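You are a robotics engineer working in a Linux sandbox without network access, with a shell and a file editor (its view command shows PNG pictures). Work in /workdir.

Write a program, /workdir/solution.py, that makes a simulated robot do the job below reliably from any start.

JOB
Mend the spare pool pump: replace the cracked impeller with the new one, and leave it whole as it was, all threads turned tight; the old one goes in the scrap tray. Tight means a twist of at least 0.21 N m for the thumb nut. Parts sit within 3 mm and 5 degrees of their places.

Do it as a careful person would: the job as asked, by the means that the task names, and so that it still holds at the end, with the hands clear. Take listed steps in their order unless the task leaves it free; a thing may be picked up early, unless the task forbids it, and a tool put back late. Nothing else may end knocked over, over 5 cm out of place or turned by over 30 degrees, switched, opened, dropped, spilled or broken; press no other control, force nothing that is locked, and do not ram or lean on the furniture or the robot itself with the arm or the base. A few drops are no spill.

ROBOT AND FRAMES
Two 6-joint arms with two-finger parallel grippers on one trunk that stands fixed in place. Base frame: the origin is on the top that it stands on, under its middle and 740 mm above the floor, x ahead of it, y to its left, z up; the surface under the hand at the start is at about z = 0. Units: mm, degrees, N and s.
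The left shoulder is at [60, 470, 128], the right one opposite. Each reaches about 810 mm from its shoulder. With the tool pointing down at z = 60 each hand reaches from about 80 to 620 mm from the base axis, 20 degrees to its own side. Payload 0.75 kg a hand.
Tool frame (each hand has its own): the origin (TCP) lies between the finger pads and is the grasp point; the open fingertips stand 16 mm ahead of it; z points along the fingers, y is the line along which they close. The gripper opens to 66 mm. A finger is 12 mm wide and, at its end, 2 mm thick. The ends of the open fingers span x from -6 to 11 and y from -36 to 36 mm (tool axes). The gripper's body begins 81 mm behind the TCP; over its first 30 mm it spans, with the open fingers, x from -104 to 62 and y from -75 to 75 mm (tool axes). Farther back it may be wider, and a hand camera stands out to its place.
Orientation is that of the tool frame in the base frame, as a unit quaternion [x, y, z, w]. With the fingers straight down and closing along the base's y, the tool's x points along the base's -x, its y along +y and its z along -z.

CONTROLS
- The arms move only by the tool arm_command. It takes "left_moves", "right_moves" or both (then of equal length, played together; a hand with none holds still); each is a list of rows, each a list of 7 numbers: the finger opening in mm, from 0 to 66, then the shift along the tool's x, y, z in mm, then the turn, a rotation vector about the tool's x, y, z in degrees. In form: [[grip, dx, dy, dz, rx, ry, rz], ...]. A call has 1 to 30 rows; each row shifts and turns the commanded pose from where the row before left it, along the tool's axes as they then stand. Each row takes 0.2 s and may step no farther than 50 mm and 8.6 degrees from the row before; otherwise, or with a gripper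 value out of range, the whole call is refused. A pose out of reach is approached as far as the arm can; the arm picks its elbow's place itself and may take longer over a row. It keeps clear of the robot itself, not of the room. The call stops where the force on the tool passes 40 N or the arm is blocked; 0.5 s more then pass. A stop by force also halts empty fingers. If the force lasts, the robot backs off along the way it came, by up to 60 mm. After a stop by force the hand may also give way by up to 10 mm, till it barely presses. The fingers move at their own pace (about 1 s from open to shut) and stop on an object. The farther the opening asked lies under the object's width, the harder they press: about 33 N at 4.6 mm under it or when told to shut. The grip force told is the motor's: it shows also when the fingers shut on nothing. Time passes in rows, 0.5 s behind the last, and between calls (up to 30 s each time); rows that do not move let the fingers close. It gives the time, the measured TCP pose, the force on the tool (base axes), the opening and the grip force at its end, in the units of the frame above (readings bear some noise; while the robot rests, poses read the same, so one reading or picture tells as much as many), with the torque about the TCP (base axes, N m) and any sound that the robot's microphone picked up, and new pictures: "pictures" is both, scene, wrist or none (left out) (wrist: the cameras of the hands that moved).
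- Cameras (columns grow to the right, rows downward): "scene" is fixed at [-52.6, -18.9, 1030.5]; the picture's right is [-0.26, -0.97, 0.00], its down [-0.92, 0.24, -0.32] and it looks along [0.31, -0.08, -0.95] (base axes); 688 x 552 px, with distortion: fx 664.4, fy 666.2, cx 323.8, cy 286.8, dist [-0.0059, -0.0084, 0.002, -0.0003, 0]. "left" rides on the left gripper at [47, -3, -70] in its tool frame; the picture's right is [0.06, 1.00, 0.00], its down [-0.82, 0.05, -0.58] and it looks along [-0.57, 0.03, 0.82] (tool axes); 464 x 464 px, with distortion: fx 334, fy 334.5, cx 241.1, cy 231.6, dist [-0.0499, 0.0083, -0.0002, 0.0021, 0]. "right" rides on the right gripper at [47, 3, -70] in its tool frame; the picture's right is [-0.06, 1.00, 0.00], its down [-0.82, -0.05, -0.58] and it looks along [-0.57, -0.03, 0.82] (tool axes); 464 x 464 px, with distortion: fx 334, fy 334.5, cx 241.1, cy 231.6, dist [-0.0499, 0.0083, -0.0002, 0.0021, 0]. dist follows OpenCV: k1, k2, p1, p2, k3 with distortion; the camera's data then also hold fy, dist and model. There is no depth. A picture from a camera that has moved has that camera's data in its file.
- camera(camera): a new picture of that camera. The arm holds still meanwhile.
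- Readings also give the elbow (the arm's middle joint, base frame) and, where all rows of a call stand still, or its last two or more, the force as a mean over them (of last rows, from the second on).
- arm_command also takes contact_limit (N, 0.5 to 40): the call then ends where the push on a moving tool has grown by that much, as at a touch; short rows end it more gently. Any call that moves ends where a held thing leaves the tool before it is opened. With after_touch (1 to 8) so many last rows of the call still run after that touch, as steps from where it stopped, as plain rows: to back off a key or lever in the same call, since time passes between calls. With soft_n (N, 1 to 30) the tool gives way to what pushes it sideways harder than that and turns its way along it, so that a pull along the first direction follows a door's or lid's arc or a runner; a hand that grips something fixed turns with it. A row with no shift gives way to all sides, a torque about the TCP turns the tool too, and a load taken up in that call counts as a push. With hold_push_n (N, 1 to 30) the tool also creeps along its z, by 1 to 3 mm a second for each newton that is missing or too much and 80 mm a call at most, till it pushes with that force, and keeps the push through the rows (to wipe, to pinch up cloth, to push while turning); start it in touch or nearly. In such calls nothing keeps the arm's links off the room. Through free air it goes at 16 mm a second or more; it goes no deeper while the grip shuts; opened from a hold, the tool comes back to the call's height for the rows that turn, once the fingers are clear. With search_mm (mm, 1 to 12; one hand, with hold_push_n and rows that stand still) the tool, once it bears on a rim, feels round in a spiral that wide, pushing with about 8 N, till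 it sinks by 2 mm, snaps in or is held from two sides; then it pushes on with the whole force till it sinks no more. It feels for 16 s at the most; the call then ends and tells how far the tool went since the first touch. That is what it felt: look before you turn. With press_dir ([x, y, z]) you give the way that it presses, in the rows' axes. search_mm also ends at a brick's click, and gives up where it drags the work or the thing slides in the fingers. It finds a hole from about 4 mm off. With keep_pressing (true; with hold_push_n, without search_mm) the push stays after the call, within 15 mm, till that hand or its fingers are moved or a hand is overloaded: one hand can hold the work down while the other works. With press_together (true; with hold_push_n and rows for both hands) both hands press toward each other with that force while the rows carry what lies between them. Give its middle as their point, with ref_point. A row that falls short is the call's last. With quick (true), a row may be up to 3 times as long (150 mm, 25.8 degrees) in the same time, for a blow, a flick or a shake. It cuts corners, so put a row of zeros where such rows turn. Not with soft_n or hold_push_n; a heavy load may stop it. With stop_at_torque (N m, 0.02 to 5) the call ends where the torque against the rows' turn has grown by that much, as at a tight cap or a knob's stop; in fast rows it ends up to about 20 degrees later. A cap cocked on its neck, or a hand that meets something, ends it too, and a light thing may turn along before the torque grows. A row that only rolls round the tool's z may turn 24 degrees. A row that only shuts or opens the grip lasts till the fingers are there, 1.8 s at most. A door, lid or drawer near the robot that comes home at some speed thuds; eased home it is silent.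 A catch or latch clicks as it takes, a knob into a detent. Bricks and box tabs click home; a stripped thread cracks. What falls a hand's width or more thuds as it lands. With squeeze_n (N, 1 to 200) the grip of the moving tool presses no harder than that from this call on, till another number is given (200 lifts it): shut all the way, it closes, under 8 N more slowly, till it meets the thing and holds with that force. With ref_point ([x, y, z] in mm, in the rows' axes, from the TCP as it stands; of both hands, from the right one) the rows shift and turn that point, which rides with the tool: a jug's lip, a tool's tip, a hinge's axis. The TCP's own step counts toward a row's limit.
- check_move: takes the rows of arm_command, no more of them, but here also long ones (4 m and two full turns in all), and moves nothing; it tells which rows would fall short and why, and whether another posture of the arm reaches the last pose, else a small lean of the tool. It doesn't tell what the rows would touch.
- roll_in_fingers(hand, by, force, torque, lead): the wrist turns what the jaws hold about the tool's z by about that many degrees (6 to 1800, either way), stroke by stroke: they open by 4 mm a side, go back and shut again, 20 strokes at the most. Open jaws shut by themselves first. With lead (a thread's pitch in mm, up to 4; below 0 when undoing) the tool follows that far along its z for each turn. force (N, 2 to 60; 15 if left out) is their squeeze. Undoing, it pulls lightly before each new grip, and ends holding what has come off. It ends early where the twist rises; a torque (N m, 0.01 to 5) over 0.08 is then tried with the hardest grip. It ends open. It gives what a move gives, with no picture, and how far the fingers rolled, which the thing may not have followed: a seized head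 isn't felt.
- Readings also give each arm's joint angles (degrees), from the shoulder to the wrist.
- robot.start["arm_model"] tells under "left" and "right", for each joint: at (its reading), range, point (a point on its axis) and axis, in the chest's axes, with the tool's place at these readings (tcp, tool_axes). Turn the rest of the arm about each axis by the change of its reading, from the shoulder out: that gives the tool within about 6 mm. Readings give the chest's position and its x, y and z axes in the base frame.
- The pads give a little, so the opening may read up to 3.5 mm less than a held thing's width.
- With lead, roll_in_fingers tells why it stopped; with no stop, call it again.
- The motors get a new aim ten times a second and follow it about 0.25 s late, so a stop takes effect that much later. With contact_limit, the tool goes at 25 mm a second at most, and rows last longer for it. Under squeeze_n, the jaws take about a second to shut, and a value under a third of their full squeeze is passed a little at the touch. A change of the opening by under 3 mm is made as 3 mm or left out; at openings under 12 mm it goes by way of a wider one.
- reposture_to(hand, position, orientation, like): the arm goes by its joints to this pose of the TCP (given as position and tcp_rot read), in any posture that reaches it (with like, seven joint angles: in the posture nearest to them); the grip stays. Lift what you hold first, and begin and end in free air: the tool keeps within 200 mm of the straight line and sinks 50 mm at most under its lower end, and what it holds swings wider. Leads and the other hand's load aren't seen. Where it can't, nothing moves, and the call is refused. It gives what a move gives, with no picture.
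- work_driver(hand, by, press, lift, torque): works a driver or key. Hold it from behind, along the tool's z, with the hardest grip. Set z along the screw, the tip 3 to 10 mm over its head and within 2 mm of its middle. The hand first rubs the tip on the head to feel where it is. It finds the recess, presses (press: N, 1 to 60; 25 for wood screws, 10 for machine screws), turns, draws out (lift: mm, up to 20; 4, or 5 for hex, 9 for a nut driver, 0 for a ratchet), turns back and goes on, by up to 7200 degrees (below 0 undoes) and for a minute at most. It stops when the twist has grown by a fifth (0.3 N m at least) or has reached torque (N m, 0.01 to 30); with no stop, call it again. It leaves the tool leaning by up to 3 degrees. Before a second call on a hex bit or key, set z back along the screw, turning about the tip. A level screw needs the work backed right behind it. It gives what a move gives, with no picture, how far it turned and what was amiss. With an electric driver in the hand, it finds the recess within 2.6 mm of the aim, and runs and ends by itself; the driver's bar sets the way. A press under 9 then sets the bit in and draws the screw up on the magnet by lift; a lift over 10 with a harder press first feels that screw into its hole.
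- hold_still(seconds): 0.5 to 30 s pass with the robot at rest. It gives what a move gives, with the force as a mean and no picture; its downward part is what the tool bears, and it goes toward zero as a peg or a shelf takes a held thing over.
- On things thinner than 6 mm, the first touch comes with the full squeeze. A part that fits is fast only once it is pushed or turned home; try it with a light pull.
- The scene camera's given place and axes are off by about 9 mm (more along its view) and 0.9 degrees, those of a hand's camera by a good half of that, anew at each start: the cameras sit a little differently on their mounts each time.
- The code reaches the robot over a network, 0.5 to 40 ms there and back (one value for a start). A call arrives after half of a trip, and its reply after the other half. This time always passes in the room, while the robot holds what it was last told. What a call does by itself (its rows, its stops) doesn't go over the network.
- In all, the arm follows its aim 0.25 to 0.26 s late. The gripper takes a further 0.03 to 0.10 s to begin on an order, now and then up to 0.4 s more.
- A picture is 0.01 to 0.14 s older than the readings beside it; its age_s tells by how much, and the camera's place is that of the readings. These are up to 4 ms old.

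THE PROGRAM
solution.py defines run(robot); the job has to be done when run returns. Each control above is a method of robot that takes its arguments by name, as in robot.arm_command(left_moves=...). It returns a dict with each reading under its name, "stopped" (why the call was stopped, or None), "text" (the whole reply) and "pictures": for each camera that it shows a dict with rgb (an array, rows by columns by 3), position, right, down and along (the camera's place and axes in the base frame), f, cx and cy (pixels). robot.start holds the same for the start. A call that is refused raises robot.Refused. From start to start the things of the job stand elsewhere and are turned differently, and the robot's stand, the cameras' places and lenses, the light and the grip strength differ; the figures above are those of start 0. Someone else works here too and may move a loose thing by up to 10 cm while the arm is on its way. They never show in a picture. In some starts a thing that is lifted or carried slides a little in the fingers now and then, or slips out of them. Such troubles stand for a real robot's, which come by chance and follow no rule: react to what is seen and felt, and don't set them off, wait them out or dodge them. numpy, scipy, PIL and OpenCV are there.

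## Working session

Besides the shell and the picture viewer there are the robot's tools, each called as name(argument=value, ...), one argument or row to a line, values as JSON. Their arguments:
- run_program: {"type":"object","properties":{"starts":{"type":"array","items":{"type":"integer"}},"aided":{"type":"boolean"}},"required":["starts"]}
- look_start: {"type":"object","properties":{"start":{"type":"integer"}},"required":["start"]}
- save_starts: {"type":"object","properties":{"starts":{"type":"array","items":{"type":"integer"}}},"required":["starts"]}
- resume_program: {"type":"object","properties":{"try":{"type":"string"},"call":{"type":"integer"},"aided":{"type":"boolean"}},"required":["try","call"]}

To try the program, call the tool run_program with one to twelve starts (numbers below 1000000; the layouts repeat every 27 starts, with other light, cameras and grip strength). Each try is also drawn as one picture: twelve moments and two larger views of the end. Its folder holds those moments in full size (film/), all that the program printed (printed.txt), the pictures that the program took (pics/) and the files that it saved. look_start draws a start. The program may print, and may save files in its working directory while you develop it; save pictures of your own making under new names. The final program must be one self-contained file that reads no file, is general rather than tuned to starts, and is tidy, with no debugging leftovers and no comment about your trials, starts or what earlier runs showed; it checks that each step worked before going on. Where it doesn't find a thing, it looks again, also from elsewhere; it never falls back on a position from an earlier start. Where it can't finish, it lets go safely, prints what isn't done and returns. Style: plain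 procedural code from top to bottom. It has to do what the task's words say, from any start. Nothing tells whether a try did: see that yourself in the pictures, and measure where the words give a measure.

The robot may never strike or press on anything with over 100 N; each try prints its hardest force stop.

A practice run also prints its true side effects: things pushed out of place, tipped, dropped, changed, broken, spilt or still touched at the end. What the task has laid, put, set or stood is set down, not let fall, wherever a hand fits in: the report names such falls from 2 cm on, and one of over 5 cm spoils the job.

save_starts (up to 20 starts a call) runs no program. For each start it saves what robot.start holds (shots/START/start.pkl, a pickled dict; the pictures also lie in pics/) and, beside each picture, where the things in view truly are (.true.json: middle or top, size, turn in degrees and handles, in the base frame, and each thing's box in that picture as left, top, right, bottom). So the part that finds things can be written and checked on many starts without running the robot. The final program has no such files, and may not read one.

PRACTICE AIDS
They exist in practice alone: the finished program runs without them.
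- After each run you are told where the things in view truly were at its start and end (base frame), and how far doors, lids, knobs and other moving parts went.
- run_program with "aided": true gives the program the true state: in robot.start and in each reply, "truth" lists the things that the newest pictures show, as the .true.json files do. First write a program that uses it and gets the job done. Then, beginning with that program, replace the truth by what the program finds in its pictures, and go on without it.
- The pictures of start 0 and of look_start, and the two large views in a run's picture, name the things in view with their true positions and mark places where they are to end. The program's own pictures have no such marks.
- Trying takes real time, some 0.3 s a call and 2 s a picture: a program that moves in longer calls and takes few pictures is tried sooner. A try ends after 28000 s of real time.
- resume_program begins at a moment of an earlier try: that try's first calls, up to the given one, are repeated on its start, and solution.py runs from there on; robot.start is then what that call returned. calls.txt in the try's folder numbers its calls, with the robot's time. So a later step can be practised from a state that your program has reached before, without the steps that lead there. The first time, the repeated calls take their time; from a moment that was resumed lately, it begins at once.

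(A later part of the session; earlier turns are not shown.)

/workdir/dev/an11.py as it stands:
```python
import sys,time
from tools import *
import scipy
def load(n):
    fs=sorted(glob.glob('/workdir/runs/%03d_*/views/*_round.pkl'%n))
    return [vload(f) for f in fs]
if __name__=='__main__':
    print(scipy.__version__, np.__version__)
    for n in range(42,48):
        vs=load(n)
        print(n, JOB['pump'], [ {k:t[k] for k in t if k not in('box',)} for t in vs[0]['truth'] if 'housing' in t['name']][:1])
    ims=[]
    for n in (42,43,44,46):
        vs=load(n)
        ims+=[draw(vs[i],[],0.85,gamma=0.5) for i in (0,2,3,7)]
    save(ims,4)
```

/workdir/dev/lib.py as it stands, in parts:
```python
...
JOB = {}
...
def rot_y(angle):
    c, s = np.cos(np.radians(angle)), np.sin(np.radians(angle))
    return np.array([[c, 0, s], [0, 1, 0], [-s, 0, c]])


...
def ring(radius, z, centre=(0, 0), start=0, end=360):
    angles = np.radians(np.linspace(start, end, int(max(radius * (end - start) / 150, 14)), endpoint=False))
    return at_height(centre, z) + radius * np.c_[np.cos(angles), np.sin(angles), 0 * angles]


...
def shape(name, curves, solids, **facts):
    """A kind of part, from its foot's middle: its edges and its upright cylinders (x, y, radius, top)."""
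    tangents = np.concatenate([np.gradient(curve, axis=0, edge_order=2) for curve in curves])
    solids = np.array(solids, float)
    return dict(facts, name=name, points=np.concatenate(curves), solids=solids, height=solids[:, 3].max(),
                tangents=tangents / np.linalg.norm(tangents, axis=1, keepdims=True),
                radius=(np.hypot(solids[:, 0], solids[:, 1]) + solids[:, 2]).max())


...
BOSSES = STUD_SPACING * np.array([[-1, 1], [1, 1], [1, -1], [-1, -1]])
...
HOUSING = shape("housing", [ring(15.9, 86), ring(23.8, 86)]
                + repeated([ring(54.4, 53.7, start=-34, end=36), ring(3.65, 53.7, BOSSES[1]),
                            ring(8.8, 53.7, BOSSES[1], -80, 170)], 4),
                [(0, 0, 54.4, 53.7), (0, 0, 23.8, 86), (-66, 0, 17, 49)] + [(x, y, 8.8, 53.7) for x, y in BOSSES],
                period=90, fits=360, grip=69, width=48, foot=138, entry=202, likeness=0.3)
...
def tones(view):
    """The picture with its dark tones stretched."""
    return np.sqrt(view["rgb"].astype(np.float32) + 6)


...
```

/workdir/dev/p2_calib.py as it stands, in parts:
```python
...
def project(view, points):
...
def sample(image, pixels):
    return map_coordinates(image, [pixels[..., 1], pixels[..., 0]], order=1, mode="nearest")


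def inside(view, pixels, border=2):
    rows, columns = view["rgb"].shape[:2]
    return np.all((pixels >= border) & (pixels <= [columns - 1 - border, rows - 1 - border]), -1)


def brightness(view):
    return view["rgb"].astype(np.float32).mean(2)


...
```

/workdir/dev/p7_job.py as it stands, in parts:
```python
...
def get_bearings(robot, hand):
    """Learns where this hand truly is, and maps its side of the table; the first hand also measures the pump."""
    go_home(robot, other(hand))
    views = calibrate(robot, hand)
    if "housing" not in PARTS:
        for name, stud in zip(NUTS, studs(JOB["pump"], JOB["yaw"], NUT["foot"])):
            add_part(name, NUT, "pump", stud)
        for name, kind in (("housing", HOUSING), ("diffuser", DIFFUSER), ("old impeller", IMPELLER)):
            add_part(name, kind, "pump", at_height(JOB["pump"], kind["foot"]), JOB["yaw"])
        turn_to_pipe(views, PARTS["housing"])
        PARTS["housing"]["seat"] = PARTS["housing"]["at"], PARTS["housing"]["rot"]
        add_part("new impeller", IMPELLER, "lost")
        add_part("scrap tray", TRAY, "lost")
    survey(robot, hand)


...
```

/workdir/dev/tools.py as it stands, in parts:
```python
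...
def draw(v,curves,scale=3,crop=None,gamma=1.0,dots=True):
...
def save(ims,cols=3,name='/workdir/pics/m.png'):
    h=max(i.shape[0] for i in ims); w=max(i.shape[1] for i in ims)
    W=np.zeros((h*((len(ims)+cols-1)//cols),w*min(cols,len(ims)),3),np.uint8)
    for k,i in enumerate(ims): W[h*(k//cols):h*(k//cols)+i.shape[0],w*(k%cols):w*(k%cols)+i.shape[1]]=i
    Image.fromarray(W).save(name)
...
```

View /workdir/pics/m.png

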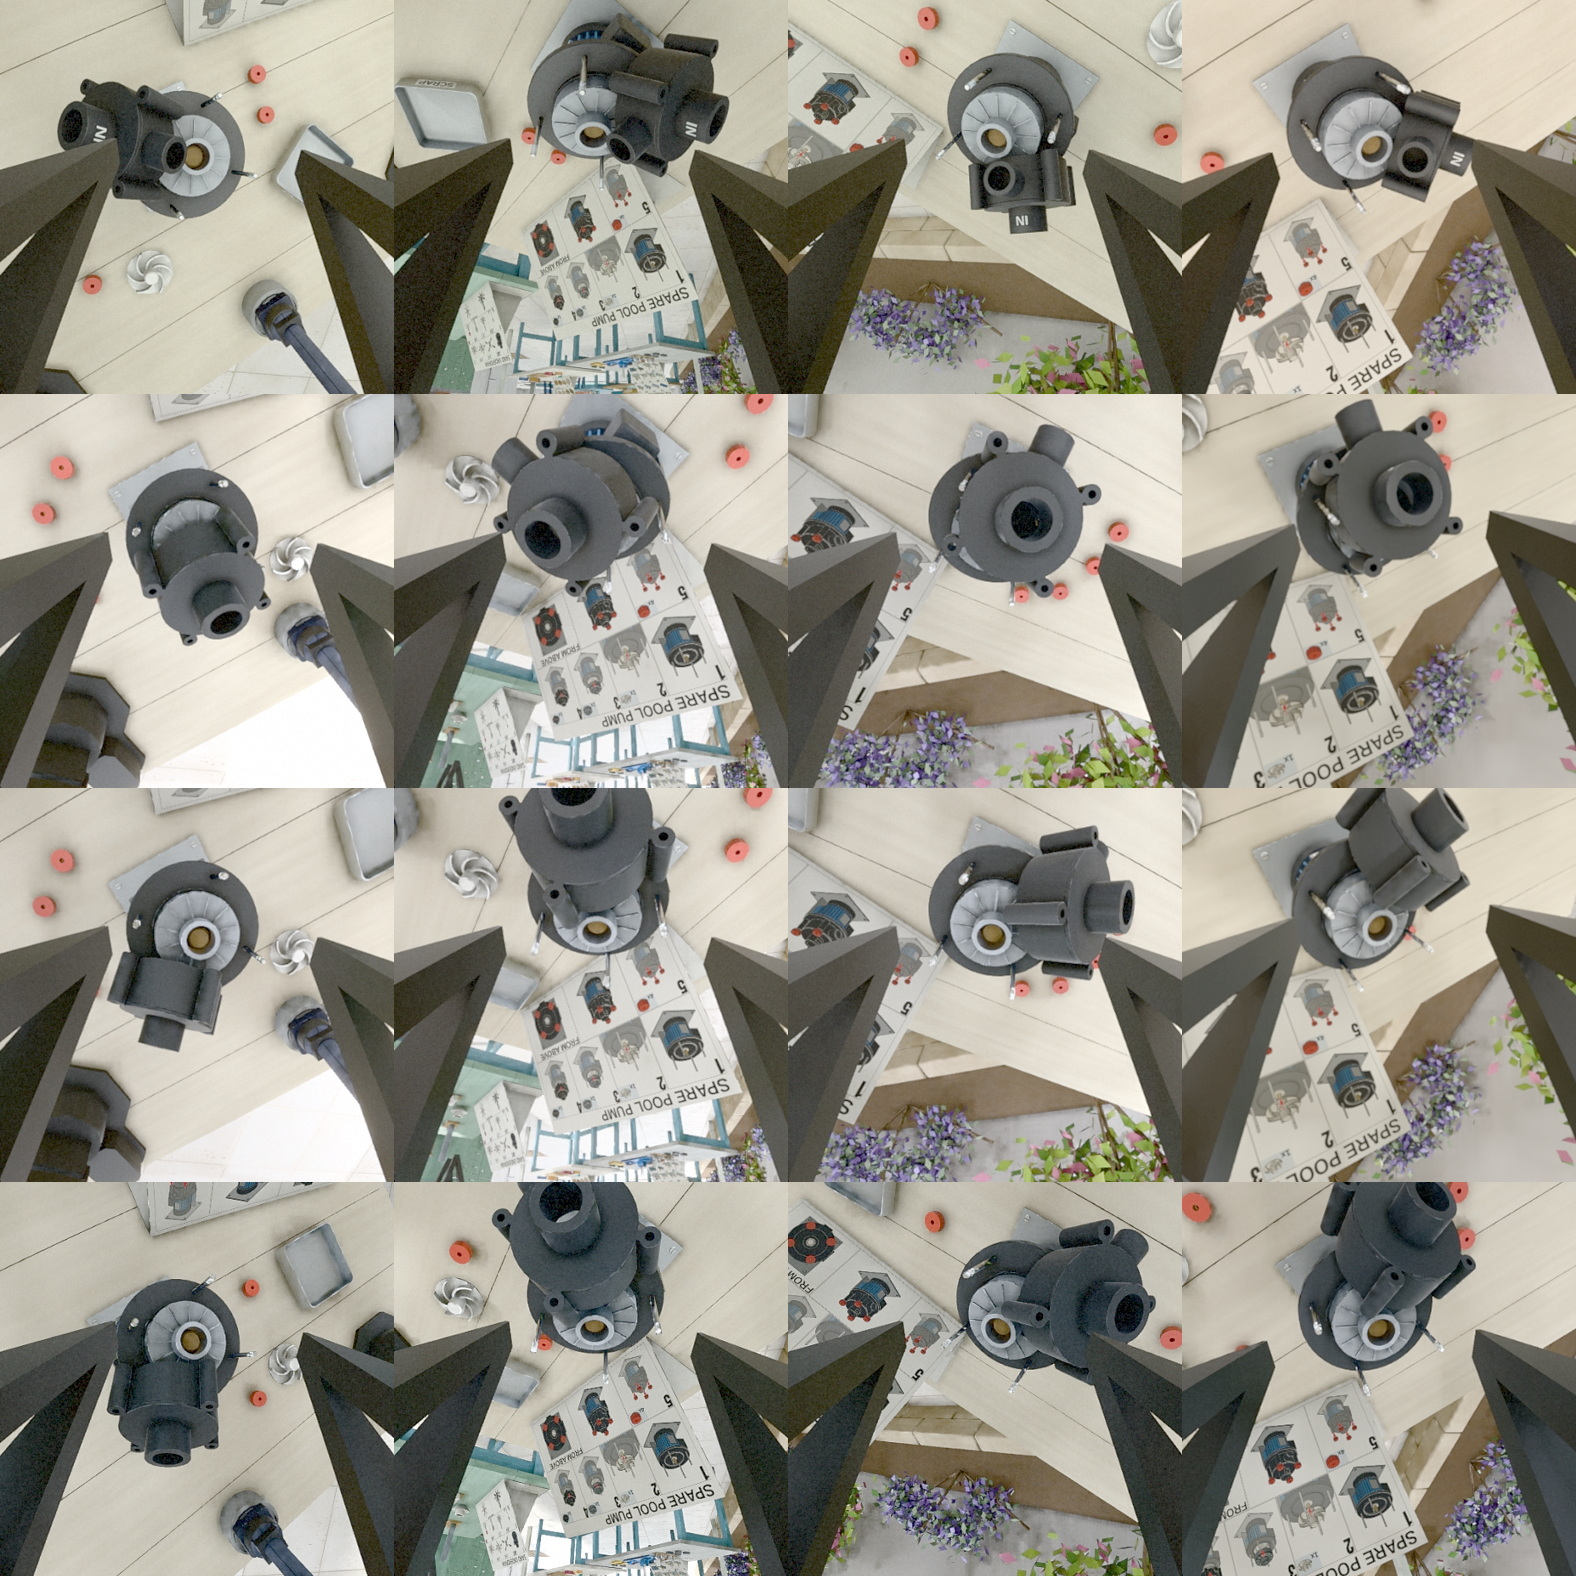

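```bash
cd /workdir/dev; cat > an12.py <<'E'
from an11 import *
from scipy.optimize import differential_evolution
SKIN = np.concatenate([ring(54, 1), ring(54, 53), ring(23.5, 85), ring(23.5, 70)[::2]]
                      + [ring(8.5, z, boss)[::3] for boss in BOSSES for z in (1, 53)]
                      + [ring(16.5, 0) @ rot_y(90).T + [-81, 0, 32]])
def hung_pose(views):
    darks = []
    for view in views:
        shade = np.log(brightness(view) + 8)
        level = cv2.threshold((shade * 40).astype(np.uint8), 0, 1, cv2.THRESH_OTSU)[0] / 40
        darks.append(gaussian_filter((shade < level).astype(np.float32), 2.0))
    def poses(x):
        rot = Rotation.from_euler("ZYZ", np.c_[x[0], x[1], x[2] - x[0]], degrees=True).as_matrix()
        return JOB["pump"] + x[3:].T - 43 * rot[..., 2], rot
    def lightness(x):
        at, rot = poses(x.reshape(6, -1))
        points = at[:, None] + SKIN @ rot.transpose(0, 2, 1)
        total = 0
        for view, dark in zip(views, darks):
            pixels = project(view, points)
            total = total + np.mean((1 - sample(dark, pixels)) * inside(view, pixels), 1)
        return total / len(views)
    r = differential_evolution(lightness, [(-270, 270), (0, 80), (-270, 270), (-130, 130), (-130, 130), (140, 250)], vectorized=True, updating="deferred", seed=SEED, polish=False, maxiter=150, popsize=15, tol=1e-3)
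    at, rot = poses(r.x[:, None])
    return at[0], rot[0], r, darks
if __name__=='__main__':
    ims=[]
    for n in (42,43,44,46,47):
        vs=load(n)
        for SEED in range(3):
            t=time.time(); at,rot,r,darks=hung_pose(vs)
            print(n, r.x, round(r.fun,4), r.nit, 'mid', at+rot@[-13.5,0,43], round(time.time()-t,1), [ (t['centre'],t['tilt']) for t in vs[0]['truth'] if 'housing' in t['name']][:1])
        ims+=[draw(vs[i],[at+SKIN@rot.T],0.68,gamma=0.5) for i in (0,2,3,7)]+[cv2.resize((darks[3]*255).astype(np.uint8)[...,None].repeat(3,2),None,fx=0.68,fy=0.68)]
    save(ims,5)
    print([ (t['centre'],t['tilt']) for t in load(45)[0]['truth'] if 'diffuser' in t['name']])
E
python3 an12.py
```

```text
42 [ 47.11  66.51  41.78  59.29  67.02 140.06] 0.0988 69 mid [406.77 102.47 152.39] 1.8 [([401.0, 99.0, 174.0], 49)]
42 [ 49.69  54.28 225.62  58.44  69.77 154.51] 0.0903 73 mid [416.3  113.67 143.58] 1.8 [([401.0, 99.0, 174.0], 49)]
42 [ 47.1   66.53  41.42  59.12  66.99 140.24] 0.0989 72 mid [406.54 102.5  152.56] 1.8 [([401.0, 99.0, 174.0], 49)]
43 [-200.94   80.   -202.03  -41.33   12.44  150.43] 0.0121 86 mid [239.05 120.31 163.72] 2.0 [([224.0, 118.0, 194.0], 25)]
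43 [ 10.72  73.3    2.41 -22.63  12.72 158.72] 0.0117 108 mid [251.51 122.88 171.52] 2.4 [([224.0, 118.0, 194.0], 25)]
43 [ 156.4    80.   -223.45  -39.37   14.67  148.66] 0.0121 115 mid [239.09 118.54 161.16] 2.6 [([224.0, 118.0, 194.0], 25)]
44 [133.61  65.2  -55.69 -58.67  65.69 143.34] 0.0594 74 mid [217.34 180.19 131.25] 1.7 [([209.0, 178.0, 153.0], 58)]
44 [134.47  65.8  124.78 -60.27  66.78 140.03] 0.0586 105 mid [220.2  170.24 152.16] 2.4 [([209.0, 178.0, 153.0], 58)]
44 [-226.63   65.23  -55.6   -58.65   65.79  143.29] 0.0594 102 mid [217.32 180.25 131.18] 2.3 [([209.0, 178.0, 153.0], 58)]
46 [133.34  69.38 -45.23 -59.01  61.75 140.01] 0.0542 68 mid [286.85  31.78 127.38] 1.5 [([275.0, 33.0, 154.0], 52)]
46 [133.21  69.41 -44.78 -59.02  61.75 140.  ] 0.0542 82 mid [286.75  31.68 127.37] 1.8 [([275.0, 33.0, 154.0], 52)]
46 [-226.91   69.55  -44.74  -58.87   61.85  140.01] 0.0542 72 mid [286.9   31.74 127.37] 1.6 [([275.0, 33.0, 154.0], 52)]
47 [126.08  68.37 -49.28 -51.44  66.36 142.14] 0.0398 65 mid [294.11  36.53 129.63] 1.5 [([287.0, 43.0, 153.0], 54)]
47 [126.09  68.23 -48.95 -51.4   66.35 142.19] 0.0398 90 mid [294.08  36.49 129.7 ] 2.1 [([287.0, 43.0, 153.0], 54)]
47 [126.14  68.33 -49.37 -51.47  66.27 142.15] 0.0398 68 mid [294.11  36.45 129.64] 1.6 [([287.0, 43.0, 153.0], 54)]
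[([277.0, 107.0, 161.0], 0)]
```

View /workdir/pics/m.png

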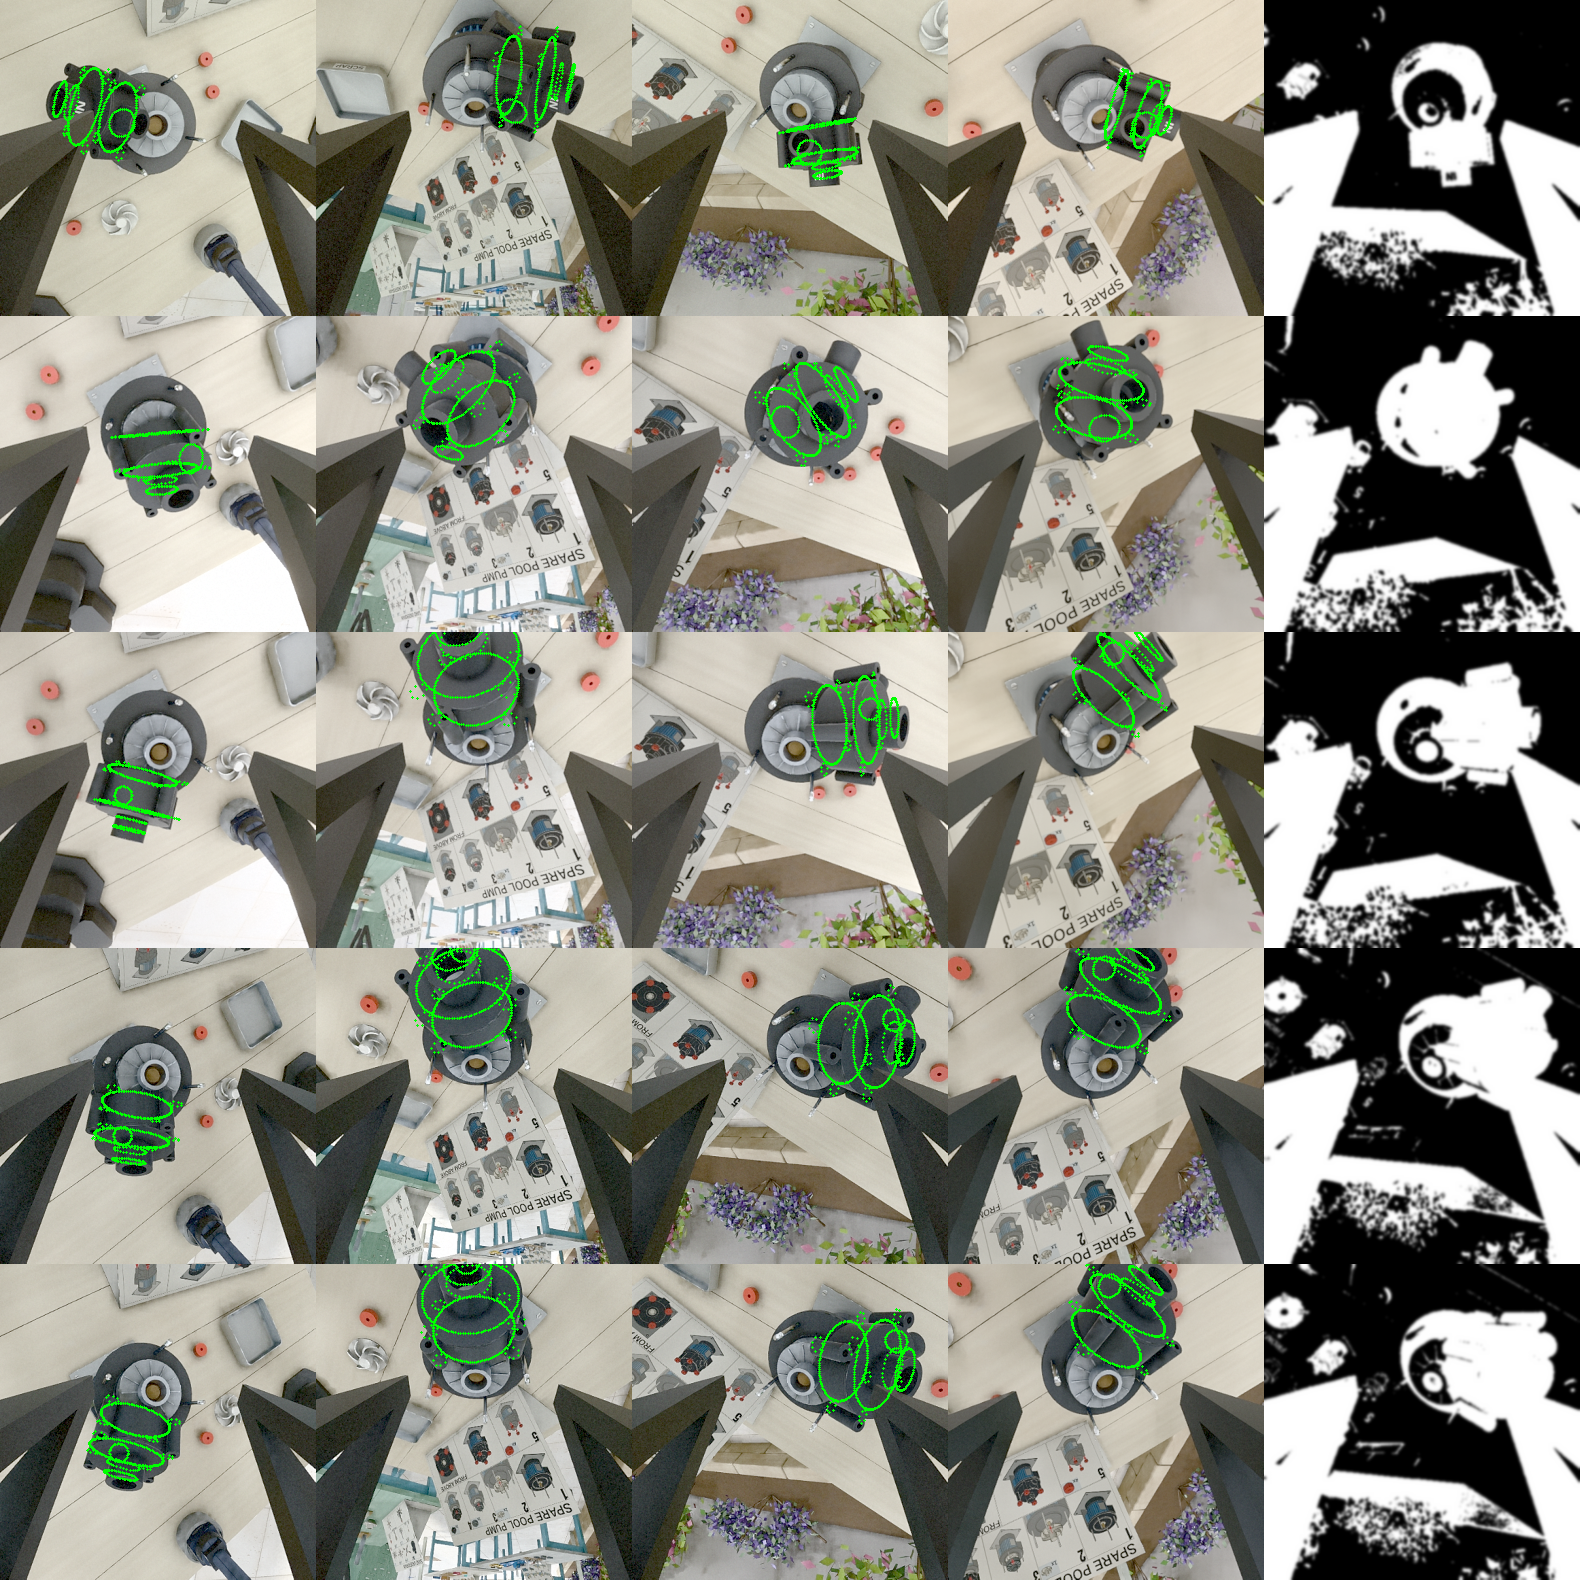

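```bash
cd /workdir/dev; cat > an12.py <<'E'
from an11 import *
from scipy.optimize import differential_evolution
SKIN = np.concatenate([ring(52, 2)[::3], ring(52, 52)[::3], ring(22, 84)[::2], ring(22, 70)[::3]]
                      + [ring(6.5, z, boss)[::3] for boss in BOSSES for z in (2, 52)]
                      + [ring(15, 0)[::2] @ rot_y(90).T + [-79, 0, 32]])
LAM=float(sys.argv[1]); EDGE=float(sys.argv[2]); BL=float(sys.argv[3]); POP=int(sys.argv[4])
def hung_pose(views):
    darks = []; fields=[]
    for view in views:
        shade = np.log(brightness(view) + 8)
        level = cv2.threshold((brightness(view)).astype(np.uint8), 0, 1, cv2.THRESH_OTSU)[0]
        darks.append(gaussian_filter((brightness(view) < level).astype(np.float32), 1.5))
        dy, dx = np.gradient(cv2.GaussianBlur(tones(view), (0, 0), 1.0), axis=(0, 1))
        weight = 1 / ((dx * dx + dy * dy).sum(2) + 0.06)
        fields.append([gaussian_filter(f.sum(2) * weight, BL) for f in (dy * dy - dx * dx, -2 * dx * dy)])
    P, T = HOUSING["points"][::3], HOUSING["tangents"][::3]
    def poses(x):
        rot = Rotation.from_euler("ZYZ", np.c_[x[0], x[1], x[2] - x[0]], degrees=True).as_matrix()
        return JOB["pump"] + x[3:].T - 43 * rot[..., 2], rot
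    def lightness(x):
        at, rot = poses(x.reshape(6, -1))
        points = at[:, None] + SKIN @ rot.transpose(0, 2, 1)
        e0 = at[:, None] + P @ rot.transpose(0, 2, 1); e1 = e0 + T @ rot.transpose(0, 2, 1)
        total = 0
        for view, dark, field in zip(views, darks, fields):
            pixels = project(view, points)
            total = total + np.mean((1 - sample(dark, pixels)) * inside(view, pixels), 1)
            if EDGE:
                a = project(view, e0); d = project(view, e1) - a; an = 2 * np.arctan2(d[..., 1], d[..., 0])
                total = total - EDGE * np.mean((sample(field[0], a) * np.cos(an) + sample(field[1], a) * np.sin(an)) * inside(view, a), 1)
        return total / len(views) - LAM * (x[5] - 170)
    r = differential_evolution(lightness, [(-270, 270), (0, 75), (-270, 270), (-130, 130), (-130, 130), (145, 250)], vectorized=True, updating="deferred", seed=SEED, polish=False, maxiter=200, popsize=POP, atol=2e-3, tol=0)
    at, rot = poses(r.x[:, None])
    return at[0], rot[0], r, darks
if __name__=='__main__':
    ims=[]
    for n in (42,43,44,46,47):
        vs=load(n)
        for SEED in range(3):
            t=time.time(); at,rot,r,darks=hung_pose(vs)
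            print(n, r.x, round(r.fun,4), r.nit, 'mid', at+rot@[-13.5,0,43], round(time.time()-t,1), [ (t['centre'],t['tilt'],t['yaw']) for t in vs[0]['truth'] if 'housing' in t['name']][:1])
        ims+=[draw(vs[i],[at+SKIN@rot.T, at+HOUSING['points']@rot.T],0.68,gamma=0.5) for i in (0,2,3,7)]+[cv2.resize((darks[3]*255).astype(np.uint8)[...,None].repeat(3,2),None,fx=0.68,fy=0.68)]
    save(ims,5)
E
python3 an12.py 0.001 0 2 20; python3 an12.py 0.001 1 2 20
```

```text
42 [ 50.7   49.64 227.5   57.27  69.29 162.94] 0.0407 52 mid [415.42 114.09 152.67] 1.0 [([401.0, 99.0, 174.0], 49, -43.0)]
42 [ -13.8    64.99 -153.65   57.01   49.78  147.74] 0.0915 56 mid [415.37  95.71 138.39] 1.1 [([401.0, 99.0, 174.0], 49, -43.0)]
42 [ 50.18  48.63  46.86  58.23  70.12 162.01] 0.0359 75 mid [403.97 102.3  172.13] 1.4 [([401.0, 99.0, 174.0], 49, -43.0)]
43 [-59.43  44.16 147.49 -23.71  -7.83 176.51] 0.0021 44 mid [264.22  96.79 168.13] 0.8 [([224.0, 118.0, 194.0], 25, -92.0)]
43 [ 42.93  28.18 168.41 -19.25   9.02 174.9 ] -0.0003 46 mid [271.57 114.62 171.2 ] 0.9 [([224.0, 118.0, 194.0], 25, -92.0)]
43 [ 69.23  39.09 253.29 -24.74  12.75 183.14] -0.0012 53 mid [256.35 131.81 174.65] 1.0 [([224.0, 118.0, 194.0], 25, -92.0)]
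44 [130.74  58.9  -25.62 -59.67  69.02 162.81] 0.0233 67 mid [210.34 179.28 152.22] 1.2 [([209.0, 178.0, 153.0], 58, -126.0)]
44 [ 64.69  54.05 -69.81 -27.99  57.88 156.38] 0.0472 56 mid [243.96 175.97 148.72] 1.1 [([209.0, 178.0, 153.0], 58, -126.0)]
44 [130.64  58.92 -24.73 -59.98  69.82 161.4 ] 0.0235 58 mid [209.9  179.91 150.89] 1.1 [([209.0, 178.0, 153.0], 58, -126.0)]
46 [-226.58   52.88  -19.75  -62.94   66.48  161.84] 0.0163 64 mid [277.    34.37 152.24] 1.1 [([275.0, 33.0, 154.0], 52, -119.0)]
46 [-230.41   63.41  -25.06  -55.85   58.92  153.49] 0.0364 72 mid [285.58  26.24 142.58] 1.2 [([275.0, 33.0, 154.0], 52, -119.0)]
46 [  69.76   54.79 -149.58  -34.78   58.06  150.31] 0.0451 75 mid [324.69  27.54 141.78] 1.3 [([275.0, 33.0, 154.0], 52, -119.0)]
47 [-233.14   55.07  -48.28  -54.43   71.31  162.79] 0.0165 56 mid [289.4   43.58 151.76] 1.0 [([287.0, 43.0, 153.0], 54, -140.0)]
47 [-233.12   55.19  -47.7   -54.47   71.84  163.11] 0.0164 56 mid [289.26  44.02 152.08] 1.0 [([287.0, 43.0, 153.0], 54, -140.0)]
47 [ 56.28  70.61 -75.07 -32.46  59.67 149.66] 0.0439 53 mid [310.12  34.56 141.25] 1.0 [([287.0, 43.0, 153.0], 54, -140.0)]
42 [-133.82    6.82 -133.96   24.96   35.52  161.7 ] -0.0209 48 mid [386.31  83.69 163.31] 1.7 [([401.0, 99.0, 174.0], 49, -43.0)]
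42 [-126.55    6.76 -133.76   25.02   35.74  161.65] -0.0212 63 mid [386.34  83.93 163.22] 2.2 [([401.0, 99.0, 174.0], 49, -43.0)]
42 [ -39.48   64.91 -185.15   51.1    37.74  157.22] 0.0054 81 mid [411.63  79.13 147.13] 3.0 [([401.0, 99.0, 174.0], 49, -43.0)]
43 [176.08  24.87  -1.04 -40.73  10.87 199.34] -0.5178 72 mid [225.3  119.98 193.67] 2.4 [([224.0, 118.0, 194.0], 25, -92.0)]
43 [-184.47   24.97   -1.11  -40.59   10.85  199.46] -0.5174 66 mid [225.44 119.96 193.78] 2.2 [([224.0, 118.0, 194.0], 25, -92.0)]
43 [175.94  24.96  -1.19 -40.55  10.85 199.42] -0.5178 65 mid [225.48 119.99 193.73] 2.2 [([224.0, 118.0, 194.0], 25, -92.0)]
44 [  38.14   54.77 -207.26  -24.34   61.41  157.63] -0.1134 76 mid [264.07 162.7  153.04] 2.5 [([209.0, 178.0, 153.0], 58, -126.0)]
44 [ 38.19  53.84 149.44 -25.99  60.4  161.13] -0.1116 64 mid [262.33 161.25 157.17] 2.2 [([209.0, 178.0, 153.0], 58, -126.0)]
44 [ 20.21  65.55 238.59 -41.36  56.51 158.93] -0.11 97 mid [238.13 174.84 149.3 ] 3.2 [([209.0, 178.0, 153.0], 58, -126.0)]
46 [  22.8    63.2  -153.79  -34.9    58.9   145.85] -0.0949 63 mid [319.76  28.79 133.83] 2.2 [([275.0, 33.0, 154.0], 52, -119.0)]
46 [ 22.78  63.26 206.83 -34.4   59.   145.25] -0.0955 77 mid [320.18  29.02 133.23] 2.7 [([275.0, 33.0, 154.0], 52, -119.0)]
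46 [  22.84   63.13 -153.85  -34.49   58.9   145.62] -0.0952 76 mid [320.19  28.78 133.6 ] 2.6 [([275.0, 33.0, 154.0], 52, -119.0)]
47 [-233.02   54.51 -227.85  -55.54   72.61  163.31] -0.2943 111 mid [299.49  33.9  174.26] 3.7 [([287.0, 43.0, 153.0], 54, -140.0)]
47 [ 37.53  57.18 -99.85 -27.01  58.88 164.86] -0.0588 72 mid [321.05  36.21 156.51] 2.5 [([287.0, 43.0, 153.0], 54, -140.0)]
47 [-63.52  16.66 -54.71 -33.73  40.49 147.91] -0.0442 69 mid [308.08  17.8  151.74] 2.5 [([287.0, 43.0, 153.0], 54, -140.0)]
```

View /workdir/pics/m.png

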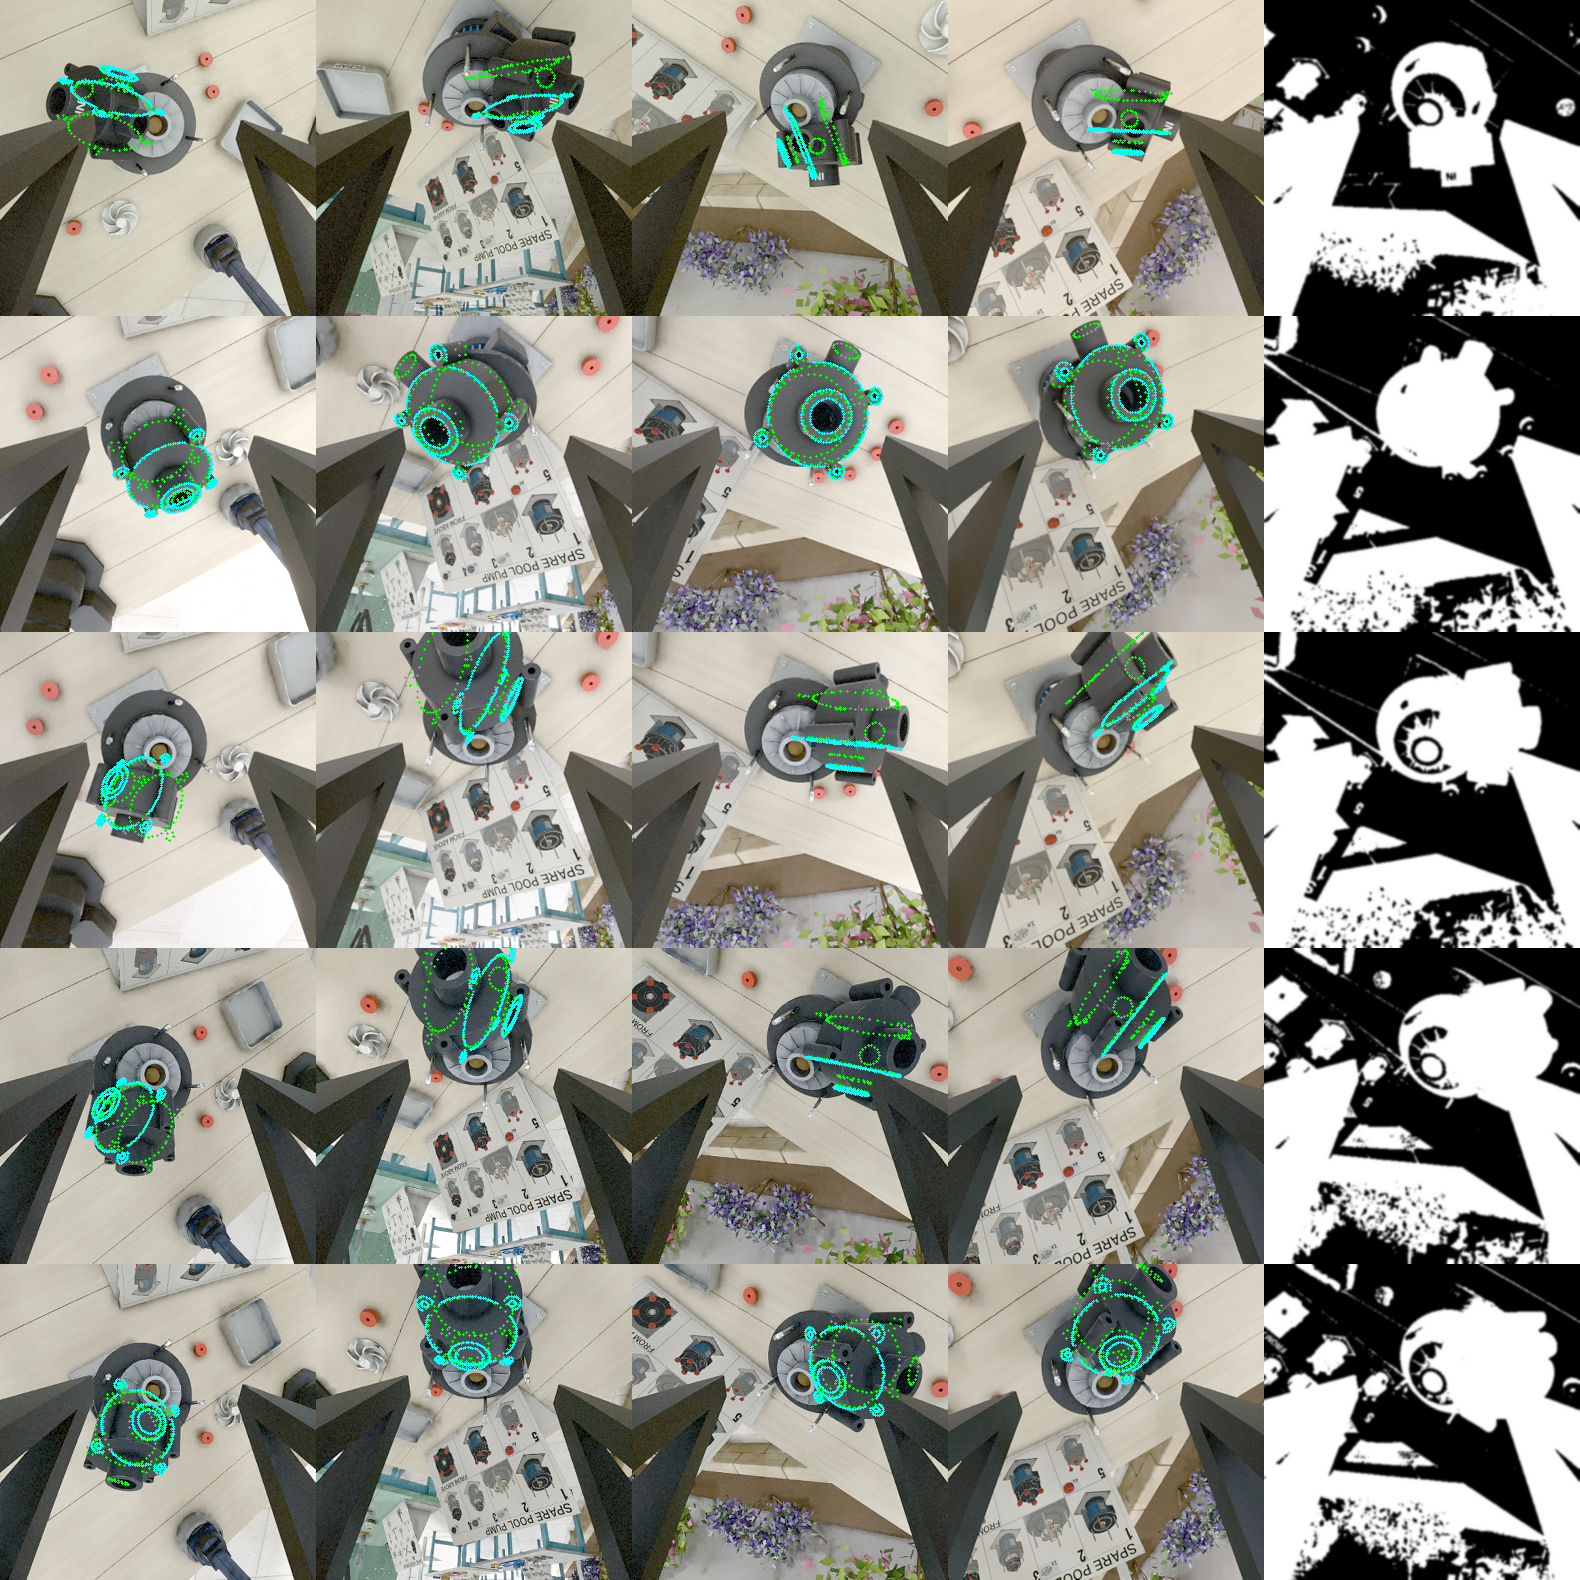

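```bash
cd /workdir/dev; cat > an12.py <<'E'
from an11 import *
from scipy.optimize import differential_evolution
SKIN = np.concatenate([ring(52, 2)[::3], ring(52, 52)[::3], ring(22, 84)[::2], ring(22, 70)[::3]]
                      + [ring(6.5, z, boss)[::3] for boss in BOSSES for z in (2, 52)]
                      + [ring(15, 0) @ rot_y(90).T + [-79, 0, 32]])
LAM=float(sys.argv[1]); EDGE=float(sys.argv[2]); BL=float(sys.argv[3]); POP=int(sys.argv[4]); VS=eval(sys.argv[5]) if len(sys.argv)>5 else range(8)
def hung_pose(views):
    darks = []; fields=[]
    for view in views:
        level = cv2.threshold((brightness(view)).astype(np.uint8), 0, 1, cv2.THRESH_OTSU)[0]
        darks.append(gaussian_filter((brightness(view) < level).astype(np.float32), 1.5))
        dy, dx = np.gradient(cv2.GaussianBlur(tones(view), (0, 0), 1.0), axis=(0, 1))
        weight = 1 / ((dx * dx + dy * dy).sum(2) + 0.06)
        fields.append([gaussian_filter(f.sum(2) * weight, BL) for f in (dy * dy - dx * dx, -2 * dx * dy)])
    P, T = HOUSING["points"][::3], HOUSING["tangents"][::3]
    def poses(x):
        heading, tilt, spin, out, aside, z = x
        rot = Rotation.from_euler("ZYZ", np.c_[heading, tilt, spin - heading], degrees=True).as_matrix()
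        return JOB["pump"] + Rotation.from_euler("z", heading[:, None], degrees=True).apply(np.c_[out + 1.6 * tilt, aside, z]) - 43 * rot[..., 2], rot
    def lightness(x):
        at, rot = poses(x.reshape(6, -1))
        points = at[:, None] + SKIN @ rot.transpose(0, 2, 1)
        e0 = at[:, None] + P @ rot.transpose(0, 2, 1); e1 = e0 + T @ rot.transpose(0, 2, 1)
        total = 0
        for view, dark, field in zip(views, darks, fields):
            pixels = project(view, points)
            total = total + np.mean((1 - sample(dark, pixels)) * inside(view, pixels), 1)
            if EDGE:
                a = project(view, e0); d = project(view, e1) - a; an = 2 * np.arctan2(d[..., 1], d[..., 0])
                total = total - EDGE * np.mean((sample(field[0], a) * np.cos(an) + sample(field[1], a) * np.sin(an)) * inside(view, a), 1)
        return total / len(views) - LAM * (x[5] - 170)
    rs = [differential_evolution(lightness, [(h-60, h+60), (0, 75), (s-60, s+60), (-35, 35), (-35, 35), (145, 250)], vectorized=True, updating="deferred", seed=SEED, polish=False, maxiter=200, popsize=POP, atol=2e-3, tol=0) for h in range(45,360,90) for s in range(0,360,90)]
    print(np.array([r.fun for r in rs]))
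    r=min(rs,key=lambda r:r.fun)
    at, rot = poses(r.x[:, None])
    return at[0], rot[0], r, darks
if __name__=='__main__':
    ims=[]
    for n in (42,43,44,46,47,45):
        vs=load(n)
        for SEED in range(2):
            t=time.time(); at,rot,r,darks=hung_pose([vs[i] for i in VS])
            print(n, r.x, round(r.fun,4), r.nit, 'mid', at+rot@[-13.5,0,43], round(time.time()-t,1), [ (t['centre'],t['tilt'],t['yaw']) for t in vs[0]['truth'] if 'housing' in t['name']][:1])
        ims+=[draw(vs[i],[at+SKIN@rot.T, at+HOUSING['points']@rot.T],0.6,gamma=0.5) for i in (0,2,3,5,7)]
    save(ims,5)
E
python3 an12.py 0.001 0.5 2 12
```

```text
[-0.13 -0.13  0.08  0.08  0.12  0.12  0.08  0.08  0.12  0.12  0.12  0.12  0.11  0.11  0.08  0.08]
42 [ 49.99  48.69  46.39  14.45   0.39 163.25] -0.1267 70 mid [404.75 103.24 173.37] 18.9 [([401.0, 99.0, 174.0], 49, -43.0)]
[-0.13 -0.13  0.08  0.08  0.12  0.12  0.07  0.09  0.13  0.12  0.07  0.07  0.11  0.13  0.07  0.09]
42 [ 49.94  48.69  46.59  14.56   0.5  162.98] -0.127 89 mid [404.84 103.32 173.1 ] 19.7 [([401.0, 99.0, 174.0], 49, -43.0)]
[-0.02 -0.01 -0.05 -0.02 -0.27 -0.04 -0.06 -0.07 -0.27 -0.19 -0.03 -0.02 -0.03 -0.04 -0.02 -0.02]
43 [176.2   25.02  -0.98   1.14  -8.23 199.33] -0.2678 72 mid [225.5  120.03 193.63] 20.0 [([224.0, 118.0, 194.0], 25, -92.0)]
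[-0.02 -0.02 -0.03 -0.02 -0.27 -0.19 -0.04 -0.07 -0.27 -0.19 -0.06 -0.16 -0.03 -0.02 -0.05 -0.02]
43 [176.12  25.35  -1.06   0.54  -8.16 199.41] -0.2679 69 mid [225.62 120.03 193.64] 19.9 [([224.0, 118.0, 194.0], 25, -92.0)]
[ 0.02  0.07  0.04  0.03 -0.12 -0.05  0.04  0.04  0.04  0.03  0.03  0.04  0.02  0.03  0.03  0.04]
44 [130.96  58.25 -24.94  -0.95  -0.06 163.33] -0.1221 81 mid [209.44 179.93 152.85] 20.1 [([209.0, 178.0, 153.0], 58, -126.0)]
[ 0.03  0.07  0.04  0.05 -0.12  0.07 -0.08 -0.1   0.04  0.03  0.06  0.04  0.02  0.03  0.03  0.02]
44 [131.19  58.34 -24.61  -1.04  -0.41 163.36] -0.1219 73 mid [209.38 179.9  152.88] 19.6 [([209.0, 178.0, 153.0], 58, -126.0)]
[ 0.04  0.06  0.05  0.04 -0.14 -0.04 -0.09 -0.08  0.04  0.08  0.05  0.04  0.05  0.05  0.08  0.05]
46 [133.77  52.53 -19.49   7.9   -0.1  163.07] -0.1442 65 mid [276.37  34.36 153.5 ] 21.1 [([275.0, 33.0, 154.0], 52, -119.0)]
[ 0.04  0.05  0.05  0.04 -0.14 -0.04 -0.09  0.03  0.04  0.06  0.05  0.04  0.04  0.05  0.08  0.04]
46 [133.89  52.44 -19.78   8.26  -0.24 162.53] -0.1441 85 mid [276.21  34.54 152.94] 23.4 [([275.0, 33.0, 154.0], 52, -119.0)]
[ 0.03  0.05  0.06  0.03 -0.14 -0.13  0.03 -0.14  0.03  0.06  0.06  0.03  0.05  0.06  0.07  0.03]
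47 [126.98  54.97 311.88   3.27   0.67 162.94] -0.1422 69 mid [288.38  44.74 151.93] 21.7 [([287.0, 43.0, 153.0], 54, -140.0)]
[ 0.03  0.06  0.05  0.03 -0.14  0.03 -0.13  0.02  0.03  0.06  0.07  0.03  0.05  0.07  0.07  0.03]
47 [126.89  54.97 -47.93   3.16   0.77 163.28] -0.142 68 mid [288.45  44.65 152.27] 21.8 [([287.0, 43.0, 153.0], 54, -140.0)]
[0.11 0.11 0.11 0.1  0.14 0.18 0.18 0.17 0.08 0.09 0.11 0.22 0.16 0.16 0.18 0.14]
45 [191.74   6.62   5.04 -14.98   0.25 145.01] 0.0818 43 mid [269.25 108.43 143.47] 29.7 [([96.0, 233.0, 43.0], 0, -109.0)]
[0.13 0.11 0.11 0.1  0.14 0.1  0.18 0.1  0.08 0.09 0.11 0.1  0.11 0.09 0.11 0.13]
45 [183.92   6.24   5.27 -13.92   0.2  145.03] 0.0816 39 mid [268.85 107.78 143.56] 24.7 [([96.0, 233.0, 43.0], 0, -109.0)]
```

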